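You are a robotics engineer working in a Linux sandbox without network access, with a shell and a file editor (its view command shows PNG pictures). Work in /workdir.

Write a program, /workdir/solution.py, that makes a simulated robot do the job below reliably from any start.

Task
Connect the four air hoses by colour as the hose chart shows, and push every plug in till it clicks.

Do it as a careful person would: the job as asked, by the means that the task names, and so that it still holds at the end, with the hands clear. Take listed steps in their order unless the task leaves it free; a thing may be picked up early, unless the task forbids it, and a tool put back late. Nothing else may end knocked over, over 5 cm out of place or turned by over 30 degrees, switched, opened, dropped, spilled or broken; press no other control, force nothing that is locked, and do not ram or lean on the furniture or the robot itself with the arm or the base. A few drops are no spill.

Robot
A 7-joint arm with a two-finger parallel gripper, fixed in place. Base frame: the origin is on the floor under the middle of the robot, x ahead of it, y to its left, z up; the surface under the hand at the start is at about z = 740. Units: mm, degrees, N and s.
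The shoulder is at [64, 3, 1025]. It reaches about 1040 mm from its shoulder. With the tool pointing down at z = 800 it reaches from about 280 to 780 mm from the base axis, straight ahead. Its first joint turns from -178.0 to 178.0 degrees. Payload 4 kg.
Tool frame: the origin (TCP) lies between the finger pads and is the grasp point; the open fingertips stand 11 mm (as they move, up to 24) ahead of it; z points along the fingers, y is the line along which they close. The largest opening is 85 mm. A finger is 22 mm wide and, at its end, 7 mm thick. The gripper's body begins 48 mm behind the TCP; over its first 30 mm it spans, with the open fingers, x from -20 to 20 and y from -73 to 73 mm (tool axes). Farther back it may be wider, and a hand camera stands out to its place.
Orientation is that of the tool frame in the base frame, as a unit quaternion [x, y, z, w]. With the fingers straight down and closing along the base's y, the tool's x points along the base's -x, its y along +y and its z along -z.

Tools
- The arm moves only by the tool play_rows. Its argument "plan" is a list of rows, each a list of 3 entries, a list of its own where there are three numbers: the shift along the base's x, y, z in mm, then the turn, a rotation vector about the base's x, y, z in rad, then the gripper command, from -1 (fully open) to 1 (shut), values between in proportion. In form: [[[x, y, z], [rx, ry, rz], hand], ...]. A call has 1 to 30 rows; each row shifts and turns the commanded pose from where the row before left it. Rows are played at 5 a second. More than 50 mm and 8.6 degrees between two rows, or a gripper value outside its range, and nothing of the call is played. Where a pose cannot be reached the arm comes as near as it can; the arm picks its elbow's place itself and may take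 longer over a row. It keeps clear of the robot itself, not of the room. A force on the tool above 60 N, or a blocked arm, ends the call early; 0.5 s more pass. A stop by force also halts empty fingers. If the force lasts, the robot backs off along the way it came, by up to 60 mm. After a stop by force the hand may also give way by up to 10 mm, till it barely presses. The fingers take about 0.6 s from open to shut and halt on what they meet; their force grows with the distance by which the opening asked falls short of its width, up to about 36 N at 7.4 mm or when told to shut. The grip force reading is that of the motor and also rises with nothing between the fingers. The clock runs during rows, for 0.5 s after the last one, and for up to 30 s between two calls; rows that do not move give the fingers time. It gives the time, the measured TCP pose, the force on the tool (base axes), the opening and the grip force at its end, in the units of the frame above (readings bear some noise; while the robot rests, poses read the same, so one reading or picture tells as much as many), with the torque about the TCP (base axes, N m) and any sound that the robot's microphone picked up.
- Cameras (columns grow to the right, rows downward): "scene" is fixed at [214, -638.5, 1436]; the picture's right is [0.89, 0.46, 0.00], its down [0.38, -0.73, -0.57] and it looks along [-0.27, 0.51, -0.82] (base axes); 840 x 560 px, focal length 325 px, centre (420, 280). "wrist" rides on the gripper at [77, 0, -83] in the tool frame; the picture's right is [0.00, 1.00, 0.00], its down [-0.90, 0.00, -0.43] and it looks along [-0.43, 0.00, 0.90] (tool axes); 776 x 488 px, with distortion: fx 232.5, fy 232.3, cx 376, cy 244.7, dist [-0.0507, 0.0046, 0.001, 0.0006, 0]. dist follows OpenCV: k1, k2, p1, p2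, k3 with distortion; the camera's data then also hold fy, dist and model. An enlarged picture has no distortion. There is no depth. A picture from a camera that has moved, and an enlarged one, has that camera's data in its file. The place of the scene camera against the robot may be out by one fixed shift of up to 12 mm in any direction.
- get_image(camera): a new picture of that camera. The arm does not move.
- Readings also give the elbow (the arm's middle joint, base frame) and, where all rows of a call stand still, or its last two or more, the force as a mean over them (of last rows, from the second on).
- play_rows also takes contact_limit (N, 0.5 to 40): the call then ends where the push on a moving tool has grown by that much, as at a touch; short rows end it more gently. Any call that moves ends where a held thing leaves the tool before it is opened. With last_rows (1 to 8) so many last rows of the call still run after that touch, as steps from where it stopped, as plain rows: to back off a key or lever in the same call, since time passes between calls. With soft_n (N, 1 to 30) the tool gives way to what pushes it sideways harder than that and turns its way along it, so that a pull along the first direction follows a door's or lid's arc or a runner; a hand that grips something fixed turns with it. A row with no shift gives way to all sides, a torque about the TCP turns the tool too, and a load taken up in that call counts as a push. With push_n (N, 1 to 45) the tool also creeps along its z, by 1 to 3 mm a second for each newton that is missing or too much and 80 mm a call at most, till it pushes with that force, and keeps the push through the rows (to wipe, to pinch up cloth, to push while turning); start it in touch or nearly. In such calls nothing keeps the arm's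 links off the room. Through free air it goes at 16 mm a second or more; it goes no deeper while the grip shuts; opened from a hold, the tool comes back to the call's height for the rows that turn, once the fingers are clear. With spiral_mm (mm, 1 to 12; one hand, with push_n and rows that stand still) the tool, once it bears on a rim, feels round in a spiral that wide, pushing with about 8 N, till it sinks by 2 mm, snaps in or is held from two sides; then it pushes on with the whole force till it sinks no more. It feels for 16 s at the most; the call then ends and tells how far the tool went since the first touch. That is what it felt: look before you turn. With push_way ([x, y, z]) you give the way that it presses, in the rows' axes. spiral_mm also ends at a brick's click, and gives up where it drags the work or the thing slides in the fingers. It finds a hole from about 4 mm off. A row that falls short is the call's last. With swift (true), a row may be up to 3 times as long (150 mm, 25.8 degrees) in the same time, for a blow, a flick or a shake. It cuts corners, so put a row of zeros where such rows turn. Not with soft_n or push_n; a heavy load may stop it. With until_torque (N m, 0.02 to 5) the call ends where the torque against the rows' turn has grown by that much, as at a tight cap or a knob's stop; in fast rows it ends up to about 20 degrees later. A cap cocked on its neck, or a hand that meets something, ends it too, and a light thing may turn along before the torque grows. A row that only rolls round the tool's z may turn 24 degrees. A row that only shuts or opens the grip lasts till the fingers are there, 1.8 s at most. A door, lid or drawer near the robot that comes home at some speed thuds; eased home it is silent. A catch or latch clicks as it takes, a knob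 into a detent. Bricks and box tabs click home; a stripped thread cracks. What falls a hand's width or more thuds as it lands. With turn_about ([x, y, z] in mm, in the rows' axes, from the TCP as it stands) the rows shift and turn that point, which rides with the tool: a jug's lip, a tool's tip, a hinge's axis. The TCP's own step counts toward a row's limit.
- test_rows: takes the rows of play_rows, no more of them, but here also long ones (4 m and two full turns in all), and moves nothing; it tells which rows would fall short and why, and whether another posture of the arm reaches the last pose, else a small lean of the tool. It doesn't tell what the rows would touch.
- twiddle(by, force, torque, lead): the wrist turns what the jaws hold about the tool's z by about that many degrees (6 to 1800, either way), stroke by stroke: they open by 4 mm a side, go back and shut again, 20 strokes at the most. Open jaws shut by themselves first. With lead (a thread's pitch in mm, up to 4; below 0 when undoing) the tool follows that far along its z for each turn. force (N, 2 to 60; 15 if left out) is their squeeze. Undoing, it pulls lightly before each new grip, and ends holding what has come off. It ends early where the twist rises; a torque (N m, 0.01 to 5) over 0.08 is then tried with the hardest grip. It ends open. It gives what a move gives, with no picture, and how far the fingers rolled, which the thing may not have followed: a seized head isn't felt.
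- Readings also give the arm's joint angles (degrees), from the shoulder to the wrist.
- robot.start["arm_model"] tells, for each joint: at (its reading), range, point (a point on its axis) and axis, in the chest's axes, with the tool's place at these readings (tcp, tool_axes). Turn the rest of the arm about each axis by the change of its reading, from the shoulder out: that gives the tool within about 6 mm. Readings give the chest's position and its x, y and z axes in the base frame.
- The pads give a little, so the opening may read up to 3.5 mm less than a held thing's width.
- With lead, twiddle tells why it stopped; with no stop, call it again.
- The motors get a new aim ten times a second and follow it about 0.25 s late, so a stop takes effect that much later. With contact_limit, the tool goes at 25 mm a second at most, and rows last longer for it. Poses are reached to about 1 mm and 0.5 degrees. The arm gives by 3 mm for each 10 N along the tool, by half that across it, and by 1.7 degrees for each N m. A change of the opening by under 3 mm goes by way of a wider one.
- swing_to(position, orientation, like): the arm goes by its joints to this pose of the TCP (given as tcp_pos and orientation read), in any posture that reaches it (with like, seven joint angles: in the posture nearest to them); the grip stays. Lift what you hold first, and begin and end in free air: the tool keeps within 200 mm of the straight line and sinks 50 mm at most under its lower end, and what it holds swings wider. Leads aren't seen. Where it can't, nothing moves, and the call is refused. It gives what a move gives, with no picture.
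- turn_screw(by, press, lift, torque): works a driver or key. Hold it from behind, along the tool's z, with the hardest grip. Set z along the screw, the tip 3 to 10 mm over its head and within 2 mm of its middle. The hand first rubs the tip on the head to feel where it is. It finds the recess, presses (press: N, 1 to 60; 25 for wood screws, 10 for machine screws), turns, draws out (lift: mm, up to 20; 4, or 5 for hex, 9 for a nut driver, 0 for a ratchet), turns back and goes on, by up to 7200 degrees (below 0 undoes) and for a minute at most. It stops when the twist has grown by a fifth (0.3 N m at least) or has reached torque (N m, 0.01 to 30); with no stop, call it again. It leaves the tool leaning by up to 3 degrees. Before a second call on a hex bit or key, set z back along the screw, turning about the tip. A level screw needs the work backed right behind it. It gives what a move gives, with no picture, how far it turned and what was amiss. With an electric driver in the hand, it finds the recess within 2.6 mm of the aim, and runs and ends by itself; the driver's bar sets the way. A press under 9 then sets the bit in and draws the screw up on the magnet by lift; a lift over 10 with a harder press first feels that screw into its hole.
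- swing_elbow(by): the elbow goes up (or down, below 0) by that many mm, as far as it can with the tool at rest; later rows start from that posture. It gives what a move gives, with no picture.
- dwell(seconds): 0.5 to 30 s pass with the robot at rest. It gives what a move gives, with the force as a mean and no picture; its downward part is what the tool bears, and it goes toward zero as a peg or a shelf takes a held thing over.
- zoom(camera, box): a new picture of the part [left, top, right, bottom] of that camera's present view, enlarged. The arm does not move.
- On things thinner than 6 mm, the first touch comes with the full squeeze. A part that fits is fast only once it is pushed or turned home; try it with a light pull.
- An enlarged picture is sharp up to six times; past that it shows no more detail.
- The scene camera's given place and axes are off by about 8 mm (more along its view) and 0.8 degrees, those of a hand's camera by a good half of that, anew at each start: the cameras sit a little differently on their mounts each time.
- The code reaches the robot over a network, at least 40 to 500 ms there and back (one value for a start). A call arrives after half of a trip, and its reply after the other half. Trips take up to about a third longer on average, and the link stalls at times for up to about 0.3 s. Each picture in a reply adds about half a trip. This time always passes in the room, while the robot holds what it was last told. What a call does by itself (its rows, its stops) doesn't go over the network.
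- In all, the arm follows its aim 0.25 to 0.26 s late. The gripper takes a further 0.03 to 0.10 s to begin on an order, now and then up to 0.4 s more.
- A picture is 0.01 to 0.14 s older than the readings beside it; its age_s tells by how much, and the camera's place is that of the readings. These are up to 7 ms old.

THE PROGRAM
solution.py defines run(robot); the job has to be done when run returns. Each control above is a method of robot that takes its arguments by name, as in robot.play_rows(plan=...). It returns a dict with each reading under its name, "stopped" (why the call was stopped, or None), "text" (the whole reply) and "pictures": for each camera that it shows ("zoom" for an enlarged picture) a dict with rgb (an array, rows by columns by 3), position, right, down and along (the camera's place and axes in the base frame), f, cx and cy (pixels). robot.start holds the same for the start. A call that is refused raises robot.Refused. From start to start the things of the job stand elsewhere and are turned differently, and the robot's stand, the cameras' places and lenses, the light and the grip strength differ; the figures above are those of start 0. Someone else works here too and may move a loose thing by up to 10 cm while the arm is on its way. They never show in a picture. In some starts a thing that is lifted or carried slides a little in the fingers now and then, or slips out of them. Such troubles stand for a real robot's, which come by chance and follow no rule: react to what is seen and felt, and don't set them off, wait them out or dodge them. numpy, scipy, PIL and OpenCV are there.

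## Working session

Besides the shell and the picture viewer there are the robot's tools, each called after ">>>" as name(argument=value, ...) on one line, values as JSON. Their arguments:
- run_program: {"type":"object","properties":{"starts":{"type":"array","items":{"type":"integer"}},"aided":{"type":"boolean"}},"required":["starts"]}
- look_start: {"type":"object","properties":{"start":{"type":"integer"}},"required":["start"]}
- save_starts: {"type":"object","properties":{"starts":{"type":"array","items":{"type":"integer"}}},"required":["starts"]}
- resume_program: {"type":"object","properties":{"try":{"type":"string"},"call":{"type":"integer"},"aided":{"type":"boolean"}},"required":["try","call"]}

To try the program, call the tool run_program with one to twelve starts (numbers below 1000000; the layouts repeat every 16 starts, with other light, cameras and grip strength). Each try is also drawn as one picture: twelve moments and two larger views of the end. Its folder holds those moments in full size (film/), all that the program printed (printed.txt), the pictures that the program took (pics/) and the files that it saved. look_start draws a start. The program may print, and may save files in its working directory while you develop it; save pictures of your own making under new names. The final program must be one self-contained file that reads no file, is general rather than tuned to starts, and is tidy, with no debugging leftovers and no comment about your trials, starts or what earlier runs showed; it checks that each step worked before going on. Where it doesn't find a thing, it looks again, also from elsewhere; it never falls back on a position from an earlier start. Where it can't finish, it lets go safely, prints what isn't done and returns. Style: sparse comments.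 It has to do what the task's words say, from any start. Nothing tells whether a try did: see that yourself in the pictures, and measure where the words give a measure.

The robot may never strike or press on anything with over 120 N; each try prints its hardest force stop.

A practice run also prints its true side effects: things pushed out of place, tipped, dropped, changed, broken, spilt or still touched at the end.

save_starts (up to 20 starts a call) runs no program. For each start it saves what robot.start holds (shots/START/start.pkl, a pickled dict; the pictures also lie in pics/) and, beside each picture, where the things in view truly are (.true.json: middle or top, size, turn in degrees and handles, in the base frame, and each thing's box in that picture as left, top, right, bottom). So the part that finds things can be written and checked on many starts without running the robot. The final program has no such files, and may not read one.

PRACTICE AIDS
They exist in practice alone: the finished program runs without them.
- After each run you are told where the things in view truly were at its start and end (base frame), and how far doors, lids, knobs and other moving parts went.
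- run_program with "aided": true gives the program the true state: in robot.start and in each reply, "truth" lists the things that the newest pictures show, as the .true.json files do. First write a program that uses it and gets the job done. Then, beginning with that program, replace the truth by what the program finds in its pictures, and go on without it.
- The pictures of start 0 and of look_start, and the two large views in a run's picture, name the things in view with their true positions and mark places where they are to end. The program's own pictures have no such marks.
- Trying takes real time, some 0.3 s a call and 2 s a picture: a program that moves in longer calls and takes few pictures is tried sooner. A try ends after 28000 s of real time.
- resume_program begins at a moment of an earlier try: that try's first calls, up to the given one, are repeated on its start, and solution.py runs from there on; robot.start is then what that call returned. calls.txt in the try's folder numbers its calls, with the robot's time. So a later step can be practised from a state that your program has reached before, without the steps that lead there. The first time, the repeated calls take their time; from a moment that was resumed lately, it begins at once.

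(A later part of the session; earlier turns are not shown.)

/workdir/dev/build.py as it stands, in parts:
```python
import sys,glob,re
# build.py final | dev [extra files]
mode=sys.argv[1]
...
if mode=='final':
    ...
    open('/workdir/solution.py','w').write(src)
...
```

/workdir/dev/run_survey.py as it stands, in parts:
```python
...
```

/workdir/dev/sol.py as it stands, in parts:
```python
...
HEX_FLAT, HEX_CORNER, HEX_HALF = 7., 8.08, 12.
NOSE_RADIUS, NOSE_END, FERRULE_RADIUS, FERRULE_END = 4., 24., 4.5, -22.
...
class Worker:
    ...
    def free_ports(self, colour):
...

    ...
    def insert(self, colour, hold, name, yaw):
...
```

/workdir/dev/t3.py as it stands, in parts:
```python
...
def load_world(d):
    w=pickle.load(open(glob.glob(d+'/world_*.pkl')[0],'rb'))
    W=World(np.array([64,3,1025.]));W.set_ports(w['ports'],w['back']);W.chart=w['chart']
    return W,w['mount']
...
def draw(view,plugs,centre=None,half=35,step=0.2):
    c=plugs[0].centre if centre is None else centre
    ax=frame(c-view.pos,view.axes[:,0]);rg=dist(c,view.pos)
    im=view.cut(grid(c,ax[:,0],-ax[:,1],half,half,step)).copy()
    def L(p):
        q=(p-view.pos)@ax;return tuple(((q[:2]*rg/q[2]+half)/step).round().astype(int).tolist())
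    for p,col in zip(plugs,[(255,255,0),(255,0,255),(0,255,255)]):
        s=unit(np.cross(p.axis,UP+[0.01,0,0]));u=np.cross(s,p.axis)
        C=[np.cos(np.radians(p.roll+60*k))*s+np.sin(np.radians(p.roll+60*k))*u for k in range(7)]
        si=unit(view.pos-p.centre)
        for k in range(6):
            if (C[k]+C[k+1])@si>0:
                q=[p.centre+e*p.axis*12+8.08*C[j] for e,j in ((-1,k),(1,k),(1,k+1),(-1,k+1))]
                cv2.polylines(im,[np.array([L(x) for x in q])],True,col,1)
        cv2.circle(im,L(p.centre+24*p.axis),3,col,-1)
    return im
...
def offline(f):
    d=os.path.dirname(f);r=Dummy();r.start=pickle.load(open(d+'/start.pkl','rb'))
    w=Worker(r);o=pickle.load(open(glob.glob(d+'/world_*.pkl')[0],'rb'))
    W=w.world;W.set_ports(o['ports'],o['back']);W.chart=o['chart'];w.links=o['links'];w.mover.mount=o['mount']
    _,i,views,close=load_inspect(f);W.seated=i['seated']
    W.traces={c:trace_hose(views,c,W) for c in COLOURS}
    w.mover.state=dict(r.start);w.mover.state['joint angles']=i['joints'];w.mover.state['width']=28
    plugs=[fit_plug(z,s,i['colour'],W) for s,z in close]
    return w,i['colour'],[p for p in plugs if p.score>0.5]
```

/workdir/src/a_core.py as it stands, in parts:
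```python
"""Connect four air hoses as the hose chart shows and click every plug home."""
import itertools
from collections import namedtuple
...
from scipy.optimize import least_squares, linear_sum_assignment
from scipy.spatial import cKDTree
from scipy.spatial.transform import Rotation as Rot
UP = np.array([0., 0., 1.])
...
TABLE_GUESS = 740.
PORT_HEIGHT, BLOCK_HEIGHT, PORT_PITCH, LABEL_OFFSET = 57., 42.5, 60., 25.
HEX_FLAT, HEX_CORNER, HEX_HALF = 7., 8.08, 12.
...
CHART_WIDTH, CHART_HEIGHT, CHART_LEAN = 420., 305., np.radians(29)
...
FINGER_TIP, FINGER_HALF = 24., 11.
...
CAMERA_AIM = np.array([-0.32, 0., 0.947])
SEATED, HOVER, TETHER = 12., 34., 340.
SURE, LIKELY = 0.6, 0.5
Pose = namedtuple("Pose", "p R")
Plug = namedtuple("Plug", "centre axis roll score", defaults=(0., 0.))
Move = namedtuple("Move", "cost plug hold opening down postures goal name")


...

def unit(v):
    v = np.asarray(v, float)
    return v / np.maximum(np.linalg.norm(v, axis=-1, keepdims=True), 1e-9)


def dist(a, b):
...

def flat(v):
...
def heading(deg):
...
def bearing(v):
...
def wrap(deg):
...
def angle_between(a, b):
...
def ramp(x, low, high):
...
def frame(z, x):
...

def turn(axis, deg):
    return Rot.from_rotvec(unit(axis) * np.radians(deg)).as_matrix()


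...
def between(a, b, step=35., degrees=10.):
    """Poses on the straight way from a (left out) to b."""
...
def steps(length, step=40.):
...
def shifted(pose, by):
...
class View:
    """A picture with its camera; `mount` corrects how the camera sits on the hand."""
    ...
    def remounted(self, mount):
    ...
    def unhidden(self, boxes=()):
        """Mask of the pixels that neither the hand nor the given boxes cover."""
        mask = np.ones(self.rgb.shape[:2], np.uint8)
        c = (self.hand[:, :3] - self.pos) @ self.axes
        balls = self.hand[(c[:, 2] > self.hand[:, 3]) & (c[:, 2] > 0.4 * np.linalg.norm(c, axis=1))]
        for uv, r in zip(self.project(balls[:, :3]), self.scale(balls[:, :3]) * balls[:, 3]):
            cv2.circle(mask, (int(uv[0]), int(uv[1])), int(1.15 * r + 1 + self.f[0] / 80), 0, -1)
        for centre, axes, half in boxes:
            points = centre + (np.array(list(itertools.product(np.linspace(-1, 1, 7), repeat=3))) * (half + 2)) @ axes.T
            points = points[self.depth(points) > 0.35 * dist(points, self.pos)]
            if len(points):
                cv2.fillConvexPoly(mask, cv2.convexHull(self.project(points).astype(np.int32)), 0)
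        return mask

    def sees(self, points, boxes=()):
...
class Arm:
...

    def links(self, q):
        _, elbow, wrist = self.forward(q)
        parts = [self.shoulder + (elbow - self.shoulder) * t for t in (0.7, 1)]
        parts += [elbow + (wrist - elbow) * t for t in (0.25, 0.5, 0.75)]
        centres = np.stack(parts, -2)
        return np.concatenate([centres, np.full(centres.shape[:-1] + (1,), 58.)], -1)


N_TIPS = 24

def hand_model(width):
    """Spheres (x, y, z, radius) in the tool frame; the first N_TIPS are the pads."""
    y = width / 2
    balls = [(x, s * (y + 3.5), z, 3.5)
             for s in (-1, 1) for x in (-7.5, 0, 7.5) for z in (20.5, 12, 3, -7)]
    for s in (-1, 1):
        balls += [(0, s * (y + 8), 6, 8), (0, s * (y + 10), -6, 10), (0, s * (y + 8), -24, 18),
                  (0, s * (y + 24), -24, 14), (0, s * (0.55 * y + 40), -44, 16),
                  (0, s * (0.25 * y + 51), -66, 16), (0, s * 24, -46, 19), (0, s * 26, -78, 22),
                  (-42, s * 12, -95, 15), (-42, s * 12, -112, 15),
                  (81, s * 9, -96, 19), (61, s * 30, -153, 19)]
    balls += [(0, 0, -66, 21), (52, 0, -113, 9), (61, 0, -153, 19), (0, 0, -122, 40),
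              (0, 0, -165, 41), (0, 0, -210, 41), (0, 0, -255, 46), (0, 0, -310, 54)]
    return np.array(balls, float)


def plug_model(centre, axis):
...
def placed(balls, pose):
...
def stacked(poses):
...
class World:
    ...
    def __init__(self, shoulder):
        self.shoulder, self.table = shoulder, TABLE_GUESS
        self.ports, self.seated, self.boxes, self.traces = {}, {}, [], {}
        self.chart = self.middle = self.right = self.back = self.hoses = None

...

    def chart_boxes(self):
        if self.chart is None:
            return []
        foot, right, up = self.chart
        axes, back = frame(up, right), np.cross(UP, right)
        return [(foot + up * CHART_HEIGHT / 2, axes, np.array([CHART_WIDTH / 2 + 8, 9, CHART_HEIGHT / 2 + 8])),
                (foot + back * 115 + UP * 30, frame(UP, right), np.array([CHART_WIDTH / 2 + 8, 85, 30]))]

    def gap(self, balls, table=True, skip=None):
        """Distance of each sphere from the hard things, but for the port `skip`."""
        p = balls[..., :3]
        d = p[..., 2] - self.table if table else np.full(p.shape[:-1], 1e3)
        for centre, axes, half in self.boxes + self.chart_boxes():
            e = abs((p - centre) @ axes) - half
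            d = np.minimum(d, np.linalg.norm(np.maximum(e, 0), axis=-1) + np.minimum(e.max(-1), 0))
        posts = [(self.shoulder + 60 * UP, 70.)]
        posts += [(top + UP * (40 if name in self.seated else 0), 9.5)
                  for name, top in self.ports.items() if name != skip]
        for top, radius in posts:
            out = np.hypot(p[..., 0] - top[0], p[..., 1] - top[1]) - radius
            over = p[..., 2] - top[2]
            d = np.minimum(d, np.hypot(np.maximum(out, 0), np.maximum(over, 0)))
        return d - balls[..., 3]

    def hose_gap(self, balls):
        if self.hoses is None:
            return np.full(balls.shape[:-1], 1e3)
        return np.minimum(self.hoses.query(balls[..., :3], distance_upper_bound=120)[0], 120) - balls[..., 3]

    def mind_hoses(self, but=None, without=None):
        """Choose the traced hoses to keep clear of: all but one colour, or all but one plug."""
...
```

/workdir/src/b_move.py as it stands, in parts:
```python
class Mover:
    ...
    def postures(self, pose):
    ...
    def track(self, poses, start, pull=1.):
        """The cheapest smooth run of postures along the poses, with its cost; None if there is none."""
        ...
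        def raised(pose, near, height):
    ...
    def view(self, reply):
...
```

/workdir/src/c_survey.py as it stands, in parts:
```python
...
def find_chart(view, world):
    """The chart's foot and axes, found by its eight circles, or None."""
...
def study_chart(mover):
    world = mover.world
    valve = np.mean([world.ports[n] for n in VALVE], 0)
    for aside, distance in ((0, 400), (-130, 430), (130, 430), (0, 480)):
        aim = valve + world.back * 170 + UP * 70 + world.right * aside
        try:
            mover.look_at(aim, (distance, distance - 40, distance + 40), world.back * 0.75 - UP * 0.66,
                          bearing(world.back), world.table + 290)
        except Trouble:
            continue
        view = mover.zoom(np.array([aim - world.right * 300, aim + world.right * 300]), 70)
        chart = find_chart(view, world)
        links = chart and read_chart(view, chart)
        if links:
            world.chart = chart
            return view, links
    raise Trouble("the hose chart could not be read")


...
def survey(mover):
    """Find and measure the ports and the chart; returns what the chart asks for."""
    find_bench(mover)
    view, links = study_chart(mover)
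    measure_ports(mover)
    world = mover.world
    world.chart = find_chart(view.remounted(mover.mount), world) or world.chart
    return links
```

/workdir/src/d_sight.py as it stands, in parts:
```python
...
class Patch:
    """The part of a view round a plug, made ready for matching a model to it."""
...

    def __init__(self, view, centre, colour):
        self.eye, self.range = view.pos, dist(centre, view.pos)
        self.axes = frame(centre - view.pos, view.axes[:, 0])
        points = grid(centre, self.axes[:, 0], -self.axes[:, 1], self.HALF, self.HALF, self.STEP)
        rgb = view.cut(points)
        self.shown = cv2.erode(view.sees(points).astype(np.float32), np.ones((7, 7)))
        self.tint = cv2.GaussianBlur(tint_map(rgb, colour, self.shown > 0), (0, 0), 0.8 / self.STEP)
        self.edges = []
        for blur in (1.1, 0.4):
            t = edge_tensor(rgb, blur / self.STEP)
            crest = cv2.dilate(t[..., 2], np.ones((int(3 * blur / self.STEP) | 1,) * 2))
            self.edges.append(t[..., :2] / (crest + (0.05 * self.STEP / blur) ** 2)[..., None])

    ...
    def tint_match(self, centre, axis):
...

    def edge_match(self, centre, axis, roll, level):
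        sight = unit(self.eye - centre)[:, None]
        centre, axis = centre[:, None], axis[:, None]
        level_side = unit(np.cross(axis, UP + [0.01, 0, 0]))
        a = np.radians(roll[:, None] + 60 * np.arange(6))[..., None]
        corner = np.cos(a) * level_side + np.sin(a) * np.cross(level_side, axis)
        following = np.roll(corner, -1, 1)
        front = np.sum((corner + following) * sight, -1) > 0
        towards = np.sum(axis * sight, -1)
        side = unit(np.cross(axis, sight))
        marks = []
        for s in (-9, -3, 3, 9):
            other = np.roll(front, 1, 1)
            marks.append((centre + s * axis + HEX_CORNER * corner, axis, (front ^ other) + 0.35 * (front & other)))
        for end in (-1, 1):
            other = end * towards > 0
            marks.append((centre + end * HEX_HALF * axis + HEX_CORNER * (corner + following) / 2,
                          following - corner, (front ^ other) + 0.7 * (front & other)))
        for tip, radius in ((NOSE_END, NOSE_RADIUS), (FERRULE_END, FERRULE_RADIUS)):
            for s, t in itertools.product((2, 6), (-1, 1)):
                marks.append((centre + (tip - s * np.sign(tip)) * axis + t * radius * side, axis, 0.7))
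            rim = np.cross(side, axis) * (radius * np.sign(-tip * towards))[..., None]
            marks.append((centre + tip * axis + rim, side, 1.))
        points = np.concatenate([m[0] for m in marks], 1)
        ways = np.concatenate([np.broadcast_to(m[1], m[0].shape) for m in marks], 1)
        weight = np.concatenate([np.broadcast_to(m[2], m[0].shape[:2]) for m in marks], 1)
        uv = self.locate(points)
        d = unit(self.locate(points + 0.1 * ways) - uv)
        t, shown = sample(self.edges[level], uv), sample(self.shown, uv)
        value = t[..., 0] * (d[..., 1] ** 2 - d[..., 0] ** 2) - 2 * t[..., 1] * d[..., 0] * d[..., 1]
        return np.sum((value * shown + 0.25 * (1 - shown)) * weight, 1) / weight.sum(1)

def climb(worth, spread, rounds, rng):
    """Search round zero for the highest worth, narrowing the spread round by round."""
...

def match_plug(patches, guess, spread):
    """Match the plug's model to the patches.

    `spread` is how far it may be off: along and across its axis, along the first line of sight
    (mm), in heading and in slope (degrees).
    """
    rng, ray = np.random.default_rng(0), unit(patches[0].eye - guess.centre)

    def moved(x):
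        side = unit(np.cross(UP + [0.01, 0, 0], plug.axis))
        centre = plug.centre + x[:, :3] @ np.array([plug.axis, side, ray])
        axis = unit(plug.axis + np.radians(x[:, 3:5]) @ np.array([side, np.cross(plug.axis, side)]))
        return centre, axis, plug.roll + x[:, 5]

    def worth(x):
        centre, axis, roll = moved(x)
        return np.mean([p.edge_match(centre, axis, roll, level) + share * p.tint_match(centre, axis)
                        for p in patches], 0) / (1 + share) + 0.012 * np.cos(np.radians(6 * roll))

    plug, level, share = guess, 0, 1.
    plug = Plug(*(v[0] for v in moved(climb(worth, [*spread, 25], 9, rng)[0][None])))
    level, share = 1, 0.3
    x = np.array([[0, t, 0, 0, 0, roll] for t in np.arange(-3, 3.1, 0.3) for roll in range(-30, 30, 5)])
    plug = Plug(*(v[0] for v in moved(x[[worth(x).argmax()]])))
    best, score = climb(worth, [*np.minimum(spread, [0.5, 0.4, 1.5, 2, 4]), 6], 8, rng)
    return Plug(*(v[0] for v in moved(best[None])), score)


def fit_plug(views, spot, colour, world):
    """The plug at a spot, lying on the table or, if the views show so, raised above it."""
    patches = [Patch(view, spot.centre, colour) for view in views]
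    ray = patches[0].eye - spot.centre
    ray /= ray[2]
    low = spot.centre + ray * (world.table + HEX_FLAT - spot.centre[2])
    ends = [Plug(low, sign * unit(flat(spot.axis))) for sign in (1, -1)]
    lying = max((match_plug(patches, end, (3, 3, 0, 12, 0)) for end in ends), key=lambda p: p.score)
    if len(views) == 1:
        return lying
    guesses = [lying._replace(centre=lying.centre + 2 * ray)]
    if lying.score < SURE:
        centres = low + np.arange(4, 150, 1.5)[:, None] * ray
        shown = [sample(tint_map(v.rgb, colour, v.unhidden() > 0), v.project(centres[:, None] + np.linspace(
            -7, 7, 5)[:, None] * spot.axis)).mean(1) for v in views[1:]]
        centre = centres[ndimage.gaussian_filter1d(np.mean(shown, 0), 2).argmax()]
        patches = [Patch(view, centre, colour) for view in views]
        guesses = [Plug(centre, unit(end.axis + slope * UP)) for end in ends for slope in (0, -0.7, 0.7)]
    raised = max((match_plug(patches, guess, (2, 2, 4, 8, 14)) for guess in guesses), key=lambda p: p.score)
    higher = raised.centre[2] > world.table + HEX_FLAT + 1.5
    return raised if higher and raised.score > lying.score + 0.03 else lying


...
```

```bash
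cd /workdir && cat > src/e_plan.py <<'E'


def holding(lean, flip=1, back=0.):
    """A plug in the tool frame: its middle and axes (free side, across, nose).

    With `lean` 0 the fingers come square to its axis; with 55 they come from over its tail.
    `flip` says on which side the camera is.
    """
    s, c = np.sin(np.radians(lean)), np.cos(np.radians(lean))
    nose, free = np.array([flip * c, 0, s]), np.array([flip * s, 0, -c])
    depth = FINGER_TIP * c + FINGER_HALF * abs(s) - 6
    return Pose((16 * s + back) * nose - depth * free, frame(nose, free))


def tool_for(hold, centre, axes):
    R = axes @ hold.R.T
    return Pose(centre - R @ hold.p, R)


def axes_of(plug):
    return frame(plug.axis, plug.free)


class Planner:
    """Chooses grips and ways; costs are about 1 for each thing that is a bit awkward."""

    GRIPS = [(lean, flip) for lean in (55, 45, 35, 22, 10) for flip in (1, -1)]
    LOOSE_GRIPS = [(lean, flip) for lean in (50, 30, 0, -25, -45) for flip in (1, -1)]

    def __init__(self, mover):
        self.mover, self.world = mover, mover.world

    def crowding(self, balls):
        """How deep the spheres press into hoses."""
        depth = np.maximum(6 - self.world.hose_gap(balls), 0)
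        return np.sqrt(depth.max()) * 0.5 + depth.max(-1).mean() / 12

    def awkwardness(self, *poses):
        return np.mean([self.mover.postures(pose)[1].min(initial=np.inf) for pose in poses])

    def pick_cost(self, hold, opening, centre, axes):
        world, pose = self.world, tool_for(hold, centre, axes)
        way = placed(hand_model(opening), pose) + np.outer([0, 15, 35, 70], [0, 0, 1, 0])[:, None]
        slack = max(HEX_FLAT + 1 - world.gap(np.r_[centre, 0], table=False), 0)
        room, height = world.gap(way, table=False) + slack, way[..., 2] - way[..., 3] - world.table
        pads, rest = room[:, :N_TIPS].min(), min(room[:, N_TIPS:].min(), height[:, N_TIPS:].min())
        if pads < 0.5 or rest < 2.5 or height.min() < -1.5:
            return np.inf
        closing = np.array([placed(hand_model(w)[:N_TIPS], pose) for w in np.linspace(8, opening, 4)])
        pinch = 7 * ramp(world.hose_gap(closing).min(), 4, 1)
        tight = 2 * ramp(pads, 4, 0.5) + 2 * ramp(rest, 8, 2.5)
        return pinch + tight + self.crowding(way[:, N_TIPS:]) + self.awkwardness(pose, shifted(pose, 30 * UP))

    def picks(self, plug, grips):
        """(cost, hold, opening) for each of the grips in which the plug can be taken."""
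        self.world.mind_hoses(without=plug)
        found = {}
        for grip in grips:
            options = [(self.pick_cost(holding(*grip, back), opening, plug.centre, axes_of(plug))
                        + abs(back) / 4 + (28 - opening) / 6, holding(*grip, back), opening)
                       for back, opening in ((0, 28), (0, 22), (6, 28), (6, 22), (-4, 28))]
            best = min(options, key=lambda o: o[0])
            if np.isfinite(best[0]):
                found[grip] = best
        return found

    def seat(self, hold, name, yaw):
        return tool_for(hold, self.world.ports[name] + SEATED * UP, aimed(yaw, 0))

    def seat_cost(self, hold, name, yaw):
        pose = self.seat(hold, name, yaw)
        way = [shifted(pose, by) for by in (0, 25 * UP, 55 * UP, -20 * pose.R[:, 2], -40 * pose.R[:, 2])]
        hand = placed(hand_model(26), stacked(way))
        room = self.world.gap(hand, skip=name).min()
        if room < 6:
            return np.inf
        return 2 * ramp(room, 13, 6) + self.crowding(hand) + self.awkwardness(way[0], way[2], way[4])

    def seats(self, colour, name, grip):
        """(cost, yaw) of the ways to put a plug, held in this grip, into a port."""
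        self.world.mind_hoses(but=colour)
        costs = [(self.seat_cost(holding(*grip), name, yaw) + (55 - grip[0]) / 30, yaw)
                 for yaw in np.arange(0, 360, 10.)]
        return sorted(c for c in costs if np.isfinite(c[0]))

    def way_up(self, pose, height, upright, first=30 * UP):
        """Poses that lead out by `first` and up to a height, with the tool turning upright or not."""
        (yaw, tilt), low = aim_of(pose.R), pose.p + first
        rise = max(height - low[2], 10)
        return [Pose(low, pose.R)] + [
            self.mover.arm.reachable(Pose(low + UP * rise * t, aimed(yaw, tilt * (1 - upright * t))))
            for t in steps(max(rise, 3 * abs(tilt) * upright))]

    def way_across(self, a, b, swing):
        (yaw, tilt), end_tilt = aim_of(a.R), aim_of(b.R)[1]
        return [self.mover.arm.reachable(Pose(a.p + (b.p - a.p) * t, aimed(yaw + swing * t, tilt + (end_tilt - tilt) * t)))
                for t in steps(max(dist(a.p, b.p), 3 * (abs(swing) + abs(end_tilt - tilt))))]

    def carry(self, colour, hold, start, end, in_hand=False):
        """The best Way for a held plug between two poses of the tool, or None."""
        world, best = self.world, None
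        world.mind_hoses(but=colour)
        anchors = np.array([world.ports[n] + 35 * UP for n, c in world.seated.items() if c == colour])
        model = np.vstack([hand_model(16), plug_model(hold.p, hold.R[:, 2])])
        short = wrap(aim_of(end.R)[0] - aim_of(start.R)[0])
        swings = [short] + [short - 360 * np.sign(short)] * int(abs(short) > 100)
        variants = [(rise / 150 + abs(swing) / 120 + 0.1 * (1 - a + b), rise, swing, a, b) for rise, swing, a, b
                    in itertools.product((100, 135, 175, 220), swings, (1, 0), (0, 1))]
        for cost, rise, swing, upright_a, upright_b in sorted(variants):
            if best and cost + 1 > best.cost:
                break
            up = self.way_up(start, world.middle[2] + rise, upright_a)
            down = self.way_up(end, world.middle[2] + rise, upright_b)[::-1]
            poses = up + self.way_across(up[-1], down[0], swing) + down[1:]
            balls = placed(model, stacked(poses))
            room = world.gap(balls).min(1)
            if (room < np.minimum(12, min(room[0], room[-1]) - 1)).any():
                continue
            if len(anchors):
                stretch = dist(balls[:, -1, :3], anchors[0])
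                if stretch.max() > max(TETHER, stretch[0] + 8):
                    continue
            cost += 2 * self.crowding(balls[len(up) - 1:-1] + [0, 0, 0, 8]) + ramp(room[1:-1].min(), 30, 12)
            run = self.mover.track([start, *poses, end], self.mover.joints, 6 if in_hand else 0.3)
            if run and (best is None or cost + run[1] / 4 < best.cost):
                best = Way(cost + run[1] / 4, poses + [end], run[0][1:], len(up))
        return best

    def best_move(self, colour, options):
        """Of the (cost, plug, hold, opening, end pose, port) options, the best with a way between."""
        best = None
        for cost, plug, hold, opening, end, name in sorted(options, key=lambda o: o[0])[:30]:
            if best and cost + 1.2 > best.cost:
                break
            way = self.carry(colour, hold, tool_for(hold, plug.centre, axes_of(plug)), end)
            if way and (best is None or cost + way.cost < best.cost):
                best = Move(cost + way.cost, plug, hold, opening, way, name)
        return best

    def direct(self, colour, plugs, seats):
        """The best way to take one of the plugs and put it straight into a port, or None."""
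        options = []
        for plug in plugs:
            for grip, (cost, hold, opening) in self.picks(plug, self.GRIPS).items():
                for name in seats:
                    far = dist(plug.centre, self.world.ports[name]) / 100
                    ranked = sorted((more + abs(wrap(yaw - bearing(plug.axis))) / 120, yaw)
                                    for more, yaw in seats[name][grip])
                    for more, yaw in ranked[:9:2]:
                        hover = shifted(self.seat(hold, name, yaw), HOVER * UP)
                        options.append((cost + more + far, plug, hold, opening, hover, name))
        return self.best_move(colour, options)

    def resting_places(self, colour, near, yaw, seats):
        """(cost, centre, yaw) of places beside the blocks from which a plug goes easily into a port."""
        world, places = self.world, []
        world.mind_hoses(but=colour)
        anchors = [world.ports[n] for n, c in world.seated.items() if c == colour]
        for u, v, way in itertools.product((-350, -300, -250, -210, 210, 250, 300, 350),
                                           (-130, -80, -30, 20, 70), np.arange(0, 360, 30.)):
            centre = flat(world.middle) + world.right * u + world.back * v + UP * (world.table + HEX_FLAT)
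            around = np.array([[*(centre + s * heading(way)), 0] for s in (-60, -30, 0, 30)])
            cost = dist(centre, near) / 120 + 3 * ramp(world.hose_gap(around).min(), 35, 10)
            for anchor in anchors:
                cost += angle_between(heading(way), flat(centre - anchor)) / 40 + ramp(dist(centre, anchor), 220, 100)
                cost += 99 * (dist(centre, anchor) > TETHER - 25)
            cost += abs(wrap(way - yaw)) / (200 if anchors else 60)
            if cost < 99 and world.gap(around, table=False).min() > 25:
                places.append((cost, centre, way))
        ease = {grip: min([s[grip][0][0] for s in seats.values() if s[grip]], default=np.inf) for grip in self.GRIPS}
        grips, rated = sorted((g for g in ease if np.isfinite(ease[g])), key=ease.get)[:5], []
        for cost, centre, way in sorted(places, key=lambda p: p[0]):
            if len(rated) >= 25:
                break
            later = min([ease[grip] + max(self.pick_cost(holding(*grip), 28, centre, aimed(way + off, 90))
                                          for off in (-12, 12)) for grip in grips], default=np.inf)
            if np.isfinite(later):
                rated.append((cost + later, centre, way))
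        return sorted(rated, key=lambda p: p[0])

    def lay_options(self, colour, plug, hold, opening, places):
        self.world.mind_hoses(but=colour)
        for cost, centre, yaw in places:
            cost += self.pick_cost(hold, 26, centre, aimed(yaw, 90))
            if np.isfinite(cost):
                yield cost, plug, hold, opening, tool_for(hold, centre + 10 * UP, aimed(yaw, 90)), None

    def shift(self, colour, plugs, seats):
        """The best way to lay one of the plugs where it is easier to take, or None."""
        options = []
        for plug in plugs:
            places = self.resting_places(colour, plug.centre, bearing(plug.axis), seats)[:8]
            for grip, (cost, hold, opening) in self.picks(plug, self.LOOSE_GRIPS).items():
                options += [(cost + abs(grip[0]) / 60 + option[0], *option[1:])
                            for option in self.lay_options(colour, plug, hold, opening, places)]
        return self.best_move(colour, options)
E
python3 - <<'E'
s=open('/workdir/src/a_core.py').read()
s=s.replace('SEATED, HOVER, TETHER = 12., 34., 340.','SEATED, HOVER, TETHER = 12., 22., 340.')
s=s.replace('PORT_HEIGHT, BLOCK_HEIGHT, PORT_PITCH, LABEL_OFFSET = 57.,','PORT_HEIGHT, BLOCK_HEIGHT, PORT_PITCH, LABEL_OFFSET = 56.5,')
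s=s.replace('''Plug = namedtuple("Plug", "centre axis roll score", defaults=(0., 0.))
Move = namedtuple("Move", "cost plug hold opening down postures goal name")
''','''Plug = namedtuple("Plug", "centre axis roll score free", defaults=(0., 0., UP))
Way = namedtuple("Way", "cost poses postures rising")
Move = namedtuple("Move", "cost plug hold opening way port")
''')
s=s.replace('''def turn(axis''','''def aimed(yaw, tilt):
    """Axes whose z leans by `tilt` from straight down towards the heading `yaw`; y is level."""
    s, c = np.sin(np.radians(tilt)), np.cos(np.radians(tilt))
    return frame(heading(yaw) * s - UP * c, heading(yaw) * c + UP * s)


def aim_of(R):
    yaw = bearing(np.cross(UP, R[:, 1]))
    return yaw, np.degrees(np.arctan2(R[:, 2] @ heading(yaw), -R[2, 2]))


def turn(axis''')
s=s.replace('''    def links(self, q):''','''    def reachable(self, pose):
        """The pose, moved in or out if the wrist would be too far or too near."""
        d = pose.p - self.hand * pose.R[:, 2] - self.shoulder
        span = np.clip(np.linalg.norm(d), 285, self.upper + self.fore - 18)
        return shifted(pose, unit(flat(d)) * np.sqrt(max(span ** 2 - d[2] ** 2, 0)) - flat(d))

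    def links(self, q):''')
open('/workdir/src/a_core.py','w').write(s)

s=open('/workdir/src/d_sight.py').read()
s=s.replace("def edge_match(self, centre, axis, roll, level):","def edge_match(self, centre, axis, roll, free, level):")
s=s.replace("level_side = unit(np.cross(axis, UP + [0.01, 0, 0]))","level_side = unit(np.cross(axis, free))")
s=s.replace('''    def __init__(self, view, centre, colour):
        self.eye,''','''    def __init__(self, view, centre, colour, held=False):
        self.eye,''')
s=s.replace("self.shown = cv2.erode(view.sees(points).astype(np.float32), np.ones((7, 7)))","shown = rgb.any(2) if held else view.sees(points)\n        self.shown = cv2.erode(shown.astype(np.float32), np.ones((7, 7)))")
a=s.index('def match_plug');b=s.index('def fit_plug')
s=s[:a]+'''def match_plug(patches, guess, spread, trust=0.):
    """Match the plug's model to the patches.

    `spread` is how far it may be off: along and across its axis, along the first line of sight
    (mm), in heading and in slope (degrees). With `trust`, staying near the guess counts too.
    """
    rng, ray = np.random.default_rng(0), unit(patches[0].eye - guess.centre)
    side = unit(np.cross(guess.free, guess.axis))
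    scale = np.maximum(spread, 0.01)

    def moved(x):
        centre = guess.centre + x[:, :3] @ np.array([guess.axis, side, ray])
        axis = unit(guess.axis + np.radians(x[:, 3:5]) @ np.array([side, np.cross(guess.axis, side)]))
        return centre, axis, guess.roll + x[:, 5]

    def worth(x, level, share):
        centre, axis, roll = moved(x)
        match = [p.edge_match(centre, axis, roll, guess.free, level) + share * p.tint_match(centre, axis) for p in patches]
        return (np.mean(match, 0) / (1 + share) + 0.012 * np.cos(np.radians(6 * x[:, 5]))
                - trust * np.log1p((x[:, :5] / scale) ** 2).sum(1))

    best = climb(lambda x: worth(x, 0, 1), [*spread, 25], 9, rng)[0]
    x = best + np.array([[0, t, 0, 0, 0, roll] for t in np.linspace(-1, 1, 21) * spread[1] for roll in range(-30, 30, 5)])
    best = x[worth(x, 1, 0.3).argmax()]
    more, score = climb(lambda x: worth(best + x, 1, 0.3), [*np.minimum(spread, [0.5, 0.4, 1.5, 2, 4]), 6], 8, rng)
    return Plug(*(v[0] for v in moved((best + more)[None])), score, guess.free)


'''+s[b:]
s=s.replace("higher = raised.centre[2] > world.table + HEX_FLAT + 1.5","higher = raised.centre[2] > world.table + HEX_FLAT + 4")
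s=s.replace('''    if len(points):
        points = points[cKDTree(points).query_ball_point(points, 9, return_length=True) >= 6]
    return points
''','''    if not len(points):
        return points
    tree = cKDTree(points)
    _, part = connected_components(tree.sparse_distance_matrix(tree, 10), directed=False)
    parts = [points[part == k] for k in np.flatnonzero(np.bincount(part) >= 8)]
    return np.vstack([points[:0]] + [p for p in parts if colour != "black" and p[:, 2].min() < world.table + 125
                                     or p[:, 2].min() < world.table + 12 or np.ptp(p, axis=0).max() > 45])
''')
open('/workdir/src/d_sight.py','w').write(s)
s=open('/workdir/src/a_core.py').read()
s=s.replace("from scipy.spatial import","from scipy.sparse.csgraph import connected_components\nfrom scipy.spatial import")
open('/workdir/src/a_core.py','w').write(s)
E
python3 dev/build.py dev dev/run_survey.py
cat > /tmp/v.py <<'E'
import sys;sys.path.insert(0,'/workdir/dev')
from t3 import *
for f in (47,96,213,302,342):
    w,c,plugs=offline('runs/012_start0/inspect_%03d.pkl'%f);P=w.planner;W=w.world;m=w.mover
    print(c,[p.centre for p in plugs],{c:int(p[:,2].max()) for c,p in W.traces.items()})
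    t=time.time()
    seats={n:{g:P.seats(c,n,g) for g in P.GRIPS} for n in w.free_ports(c)};t1=time.time()
    for mv in (P.direct(c,plugs,seats),P.shift(c,plugs,seats)):
        if mv: print('  ',mv.port,'cost %.1f way %.1f'%(mv.cost,mv.way.cost),'lean %.0f'%np.degrees(np.arcsin(mv.hold.R[2,2])),np.sign(mv.hold.R[0,2]),len(mv.way.poses),mv.way.poses[-1].p,mv.way.postures[0].round(),mv.way.postures[-1].round())
        else: print('   none')
    print('   t',round(t1-t,1),round(time.time()-t1,1))
E
python3 /tmp/v.py
```

```text
red [array([ 508.59, -106.43,  746.97]), array([478.77, -71.73, 746.97])] {'red': 745, 'green': 745, 'blue': 747, 'black': 929}
   A cost 3.3 way 1.6 lean 55 1.0 13 [ 401.68 -208.56  843.58] [  14.   69.   11.   62.   18.   97. -151.] [-45.  35.  17. 118. -59.  54. -33.]
   None cost 1.6 way 1.0 lean 0 1.0 9 [468.77 -72.99 774.97] [ -10.   36.    0.  110.    0.   34. -130.] [ -10.   38.    0.  112.    0.   30. -140.]
   t 5.8 11.6
red [array([ 482.33, -141.98,  746.97]), array([ 413.25, -168.49,  788.52])] {'red': 797, 'green': 859, 'blue': 747, 'black': 1015}
   A cost 3.4 way 1.3 lean 22 1.0 12 [ 424.72 -180.14  836.47] [-34.  40.   0. 107. -35.  41. 124.] [ 8. 61.  0. 92. 47. 86. 22.]
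   None cost 1.8 way 0.8 lean 0 1.0 11 [504.05 -37.55 774.97] [-19.  38.   0. 106.   0.  37.  80.] [ -5.  40.   0. 106.   0.  34.  65.]
   t 7.5 14.0
green [array([  85.19, -429.15,  746.97])] {'red': 835, 'green': 849, 'blue': 747, 'black': 755}
   3 cost 5.0 way 1.5 lean 55 1.0 16 [ 404.99 -411.85  843.58] [ -62.   69.   11.   62.   19.   96. -150.] [ -47.   34.   18.  119. -101.   26.  -57.]
   None cost 2.9 way 1.2 lean 0 -1.0 11 [  45.51 -498.25  774.97] [-87.  37.   0. 109.   0.  35.  52.] [-92.  45.   0.  95.   0.  40.  92.]
   t 3.2 6.5
blue [array([ 473.41, -229.19,  746.97])] {'red': 849, 'green': 849, 'blue': 851, 'black': 751}
   none
   None cost 6.1 way 1.5 lean -45 -1.0 15 [504.21 -92.94 775.72] [  -3.   55.    0.   87.   41.   69. -145.] [  16.   52.    0.  104.   56.   55. -152.]
   t 2.8 4.1
black [array([ 215.92, -549.42,  746.97]), array([ 184.18, -533.16,  746.97])] {'red': 861, 'green': 847, 'blue': 879, 'black': 779}
   B cost 6.5 way 1.6 lean 22 -1.0 16 [ 385.52 -224.91  836.48] [-82.  64.   0.  51. -13.  84. -34.] [   6.   61.   11.   92.   39.   81. -153.]
   None cost 2.4 way 1.1 lean 0 -1.0 11 [ 222.37 -533.19  774.97] [-74.  50.   0.  78.   0.  52. -45.] [-73.  50.   0.  82.   0.  48. -77.]
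   t 5.9 26.0
```

```bash
cd /workdir && python3 - <<'E'
s=open('src/d_sight.py').read()
a=s.index('    return np.vstack([points[:0]] + [p for p in parts')
s=s[:a]+'''    parts = [p for p in parts if p[:, 2].min() < world.table + 125]
    if colour == "black":
        parts = [p for p in parts if p[:, 2].min() < world.table + 12 or np.ptp(p, axis=0).max() > 45]
    return np.vstack([points[:0]] + parts)


def held_plug(view, pose, hold, width, colour):
    """The plug as it shows between the fingers."""
    axes = pose.R @ hold.R
    guess = Plug(pose.p + pose.R @ hold.p, axes[:, 2], 0. if width > 15 else 30., 0., axes[:, 0])
    patch = Patch(view, guess.centre, colour, held=True)
    return match_plug([patch], guess, (2.5, 0.5, 2.5, 0.3, 4), 0.008)
'''
open('src/d_sight.py','w').write(s)
s=open('src/a_core.py').read()
a=s.index('    def gap(self');b=s.index('    def hose_gap')
s=s[:a]+'''    def gap(self, balls, table=True, skip=None):
        """Distance of each sphere from the hard things, but for the port `skip`."""
        p = balls[..., :3].reshape(-1, 3)
        posts = np.array([[*self.shoulder + 60 * UP, 70]] + [
            [*top[:2], top[2] + 40 * (name in self.seated), 9.5] for name, top in self.ports.items() if name != skip])
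        out = np.hypot(p[:, :1] - posts[:, 0], p[:, 1:2] - posts[:, 1]) - posts[:, 3]
        d = np.hypot(np.maximum(out, 0), np.maximum(p[:, 2:] - posts[:, 2], 0)).min(1)
        if self.boxes:
            centres, axes, halves = (np.array(v) for v in zip(*self.boxes, *self.chart_boxes))
            e = abs((p - centres[:, None]) @ axes) - halves[:, None]
            outside = np.maximum(e, 0)
            inside = np.minimum(np.maximum(np.maximum(e[..., 0], e[..., 1]), e[..., 2]), 0)
            d = np.minimum(d, (np.sqrt(np.einsum("bni,bni->bn", outside, outside)) + inside).min(0))
        if table:
            d = np.minimum(d, p[:, 2] - self.table)
        return d.reshape(balls.shape[:-1]) - balls[..., 3]

'''+s[b:]
a=s.index('    def chart_boxes');b=s.index('    def gap(self')
s=s[:a]+'''    def set_chart(self, chart):
        self.chart = foot, right, up = chart
        self.chart_boxes = [
            (foot + up * CHART_HEIGHT / 2, frame(up, right), np.array([CHART_WIDTH / 2 + 8, 9, CHART_HEIGHT / 2 + 8])),
            (foot + np.cross(UP, right) * 115 + UP * 30, frame(UP, right), np.array([CHART_WIDTH / 2 + 8, 85, 30]))]

'''+s[b:]
s=s.replace("self.ports, self.seated, self.boxes, self.traces = {}, {}, [], {}","self.ports, self.seated, self.traces, self.boxes, self.chart_boxes = {}, {}, {}, [], []")
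s=s.replace('''def unit(v):
    v = np.asarray(v, float)
    return v / np.maximum(np.linalg.norm(v, axis=-1, keepdims=True), 1e-9)
''','''def unit(v):
    v = np.asarray(v, float)
    return v / np.sqrt((v * v).sum(-1, keepdims=True) + 1e-18)
''')
s=s.replace('''def hand_model(width):''','''@functools.lru_cache(64)
def hand_model(width):''').replace("import itertools","import functools\nimport itertools")
open('src/a_core.py','w').write(s)
import re
for f in ('src/d_sight.py','src/c_survey.py','dev/t3.py'):
    s=open(f).read()
    s=s.replace("chart_boxes()","chart_boxes").replace("world.chart = chart\n","world.set_chart(chart)\n")
    s=s.replace("world.chart = find_chart(view.remounted(mover.mount), world) or world.chart","world.set_chart(find_chart(view.remounted(mover.mount), world) or world.chart)")
    s=s.replace("W.chart=w['chart']","W.set_chart(w['chart'])").replace("W.chart=o['chart']","W.set_chart(o['chart'])")
    s=s.replace("s=unit(np.cross(p.axis,UP+[0.01,0,0]))","s=unit(np.cross(p.axis,p.free))")
    open(f,'w').write(s)
E
python3 dev/build.py dev; python3 /tmp/v.py | grep "   t"
cat > /tmp/h.py <<'E'
import sys;sys.path.insert(0,'/workdir/dev')
from t3 import *
d='runs/012_start0';W,mount=load_world(d);r2=[]
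res=[None,(0.25,-0.12,-0.53-1),(3.94,3.65,-0.12),(-0.47,1.82,0.41),(0.03,-0.66,-0.09),(1.83,2.32,-0.09)]
for f,r in zip(sorted(glob.glob(d+'/hover_*.pkl')),res):
    o=pickle.load(open(f,'rb'));V=View(*o['view'],mount);h=Pose(*o['hold']);q=Pose(*o['pose'])
    ax=q.R@h.R;p=Plug(q.p+q.R@h.p,ax[:,2],0,0,ax[:,0])
    s=held_plug(V,q,h,16,o['colour'])
    print('tip shift',(s.centre+s.axis*20-p.centre-p.axis*20)@ax,'true',None if r is None else -np.array(r)@ax,'tilt',np.degrees(s.axis@ax[:,0]).round(1),'roll',round(s.roll),'score %.2f'%s.score)
    r2.append(draw(V,[p,s],p.centre-UP*5,half=24,step=0.15))
cv2.imwrite('dev/t.png',np.hstack(r2)[...,::-1])
E
python3 /tmp/h.py
```

```text
   t 4.5 9.3
   t 4.9 6.8
   t 1.9 3.5
   t 1.6 2.2
   t 3.6 15.2
tip shift [ 2.94 -0.4  -1.57] true None tilt 8.9 roll 7 score 0.54
tip shift [ 4.36 -0.82 -2.88] true [-0.1  -0.25 -1.53] tilt 8.3 roll -3 score 0.59
tip shift [ 5.2   0.16 -2.92] true [-5.23  1.23 -0.11] tilt 12.8 roll -4 score 0.51
tip shift [ 3.21 -0.49 -0.91] true [-0.92 -1.64  0.41] tilt 8.9 roll 2 score 0.49
tip shift [-3.22  0.1  -0.2 ] true [ 0.45 -0.49 -0.09] tilt 7.3 roll 8 score 0.72
tip shift [ 1.31 -1.04 -0.37] true [-2.92 -0.43 -0.08] tilt 5.9 roll -5 score 0.47
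```

View /workdir/dev/t.png

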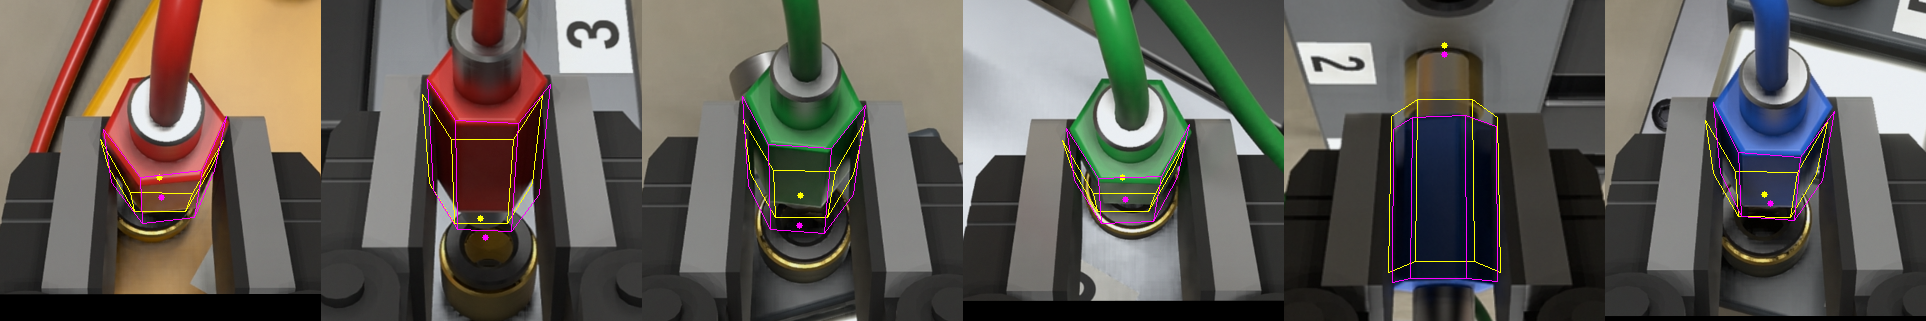

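```bash
cd /workdir && python3 - <<'E'
s=open('src/d_sight.py').read()
a=s.index('        for tip, radius in ((NOSE_END');b=s.index('        points = np.concatenate([m[0]')
s=s[:a]+'''        slant = np.sqrt(1 - towards ** 2) / np.maximum(abs(towards), 0.01)
        for tip, radius in ((NOSE_END, NOSE_RADIUS), (FERRULE_END, FERRULE_RADIUS)):
            nearer, stem = tip * towards > 0, abs(tip) - HEX_HALF
            for s, t in itertools.product((2, 6), (-1, 1)):
                marks.append((centre + (tip - s * np.sign(tip)) * axis + t * radius * side, axis,
                              0.7 * (nearer | ((stem - s) * slant > HEX_FLAT))))
            rim = np.cross(side, axis) * (radius * np.sign(-tip * towards))[..., None]
            marks.append((centre + tip * axis + rim, side, nearer | (stem * slant + radius > HEX_FLAT)))
'''+s[b:]
s=s.replace("(2.5, 0.5, 2.5, 0.3, 4), 0.008)","(2.5, 0.5, 2.5, 0, 0), 0.008)")
open('src/d_sight.py','w').write(s)
E
python3 dev/build.py dev; python3 /tmp/h.py
```

```text
tip shift [ 0.84 -0.12 -1.16] true None tilt 0.0 roll 10 score 0.47
tip shift [-1.   -0.62 -2.21] true [-0.1  -0.25 -1.53] tilt -0.0 roll -2 score 0.72
tip shift [ 1.48 -0.01 -6.68] true [-5.23  1.23 -0.11] tilt 0.0 roll 4 score 0.44
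tip shift [-0.21  0.2   0.16] true [-0.92 -1.64  0.41] tilt -0.0 roll -3 score 0.44
tip shift [-8.94  0.04  1.1 ] true [ 0.45 -0.49 -0.09] tilt -0.0 roll 7 score 0.69
tip shift [ 0.79  0.07 -8.27] true [-2.92 -0.43 -0.08] tilt 0.0 roll -1 score 0.48
```

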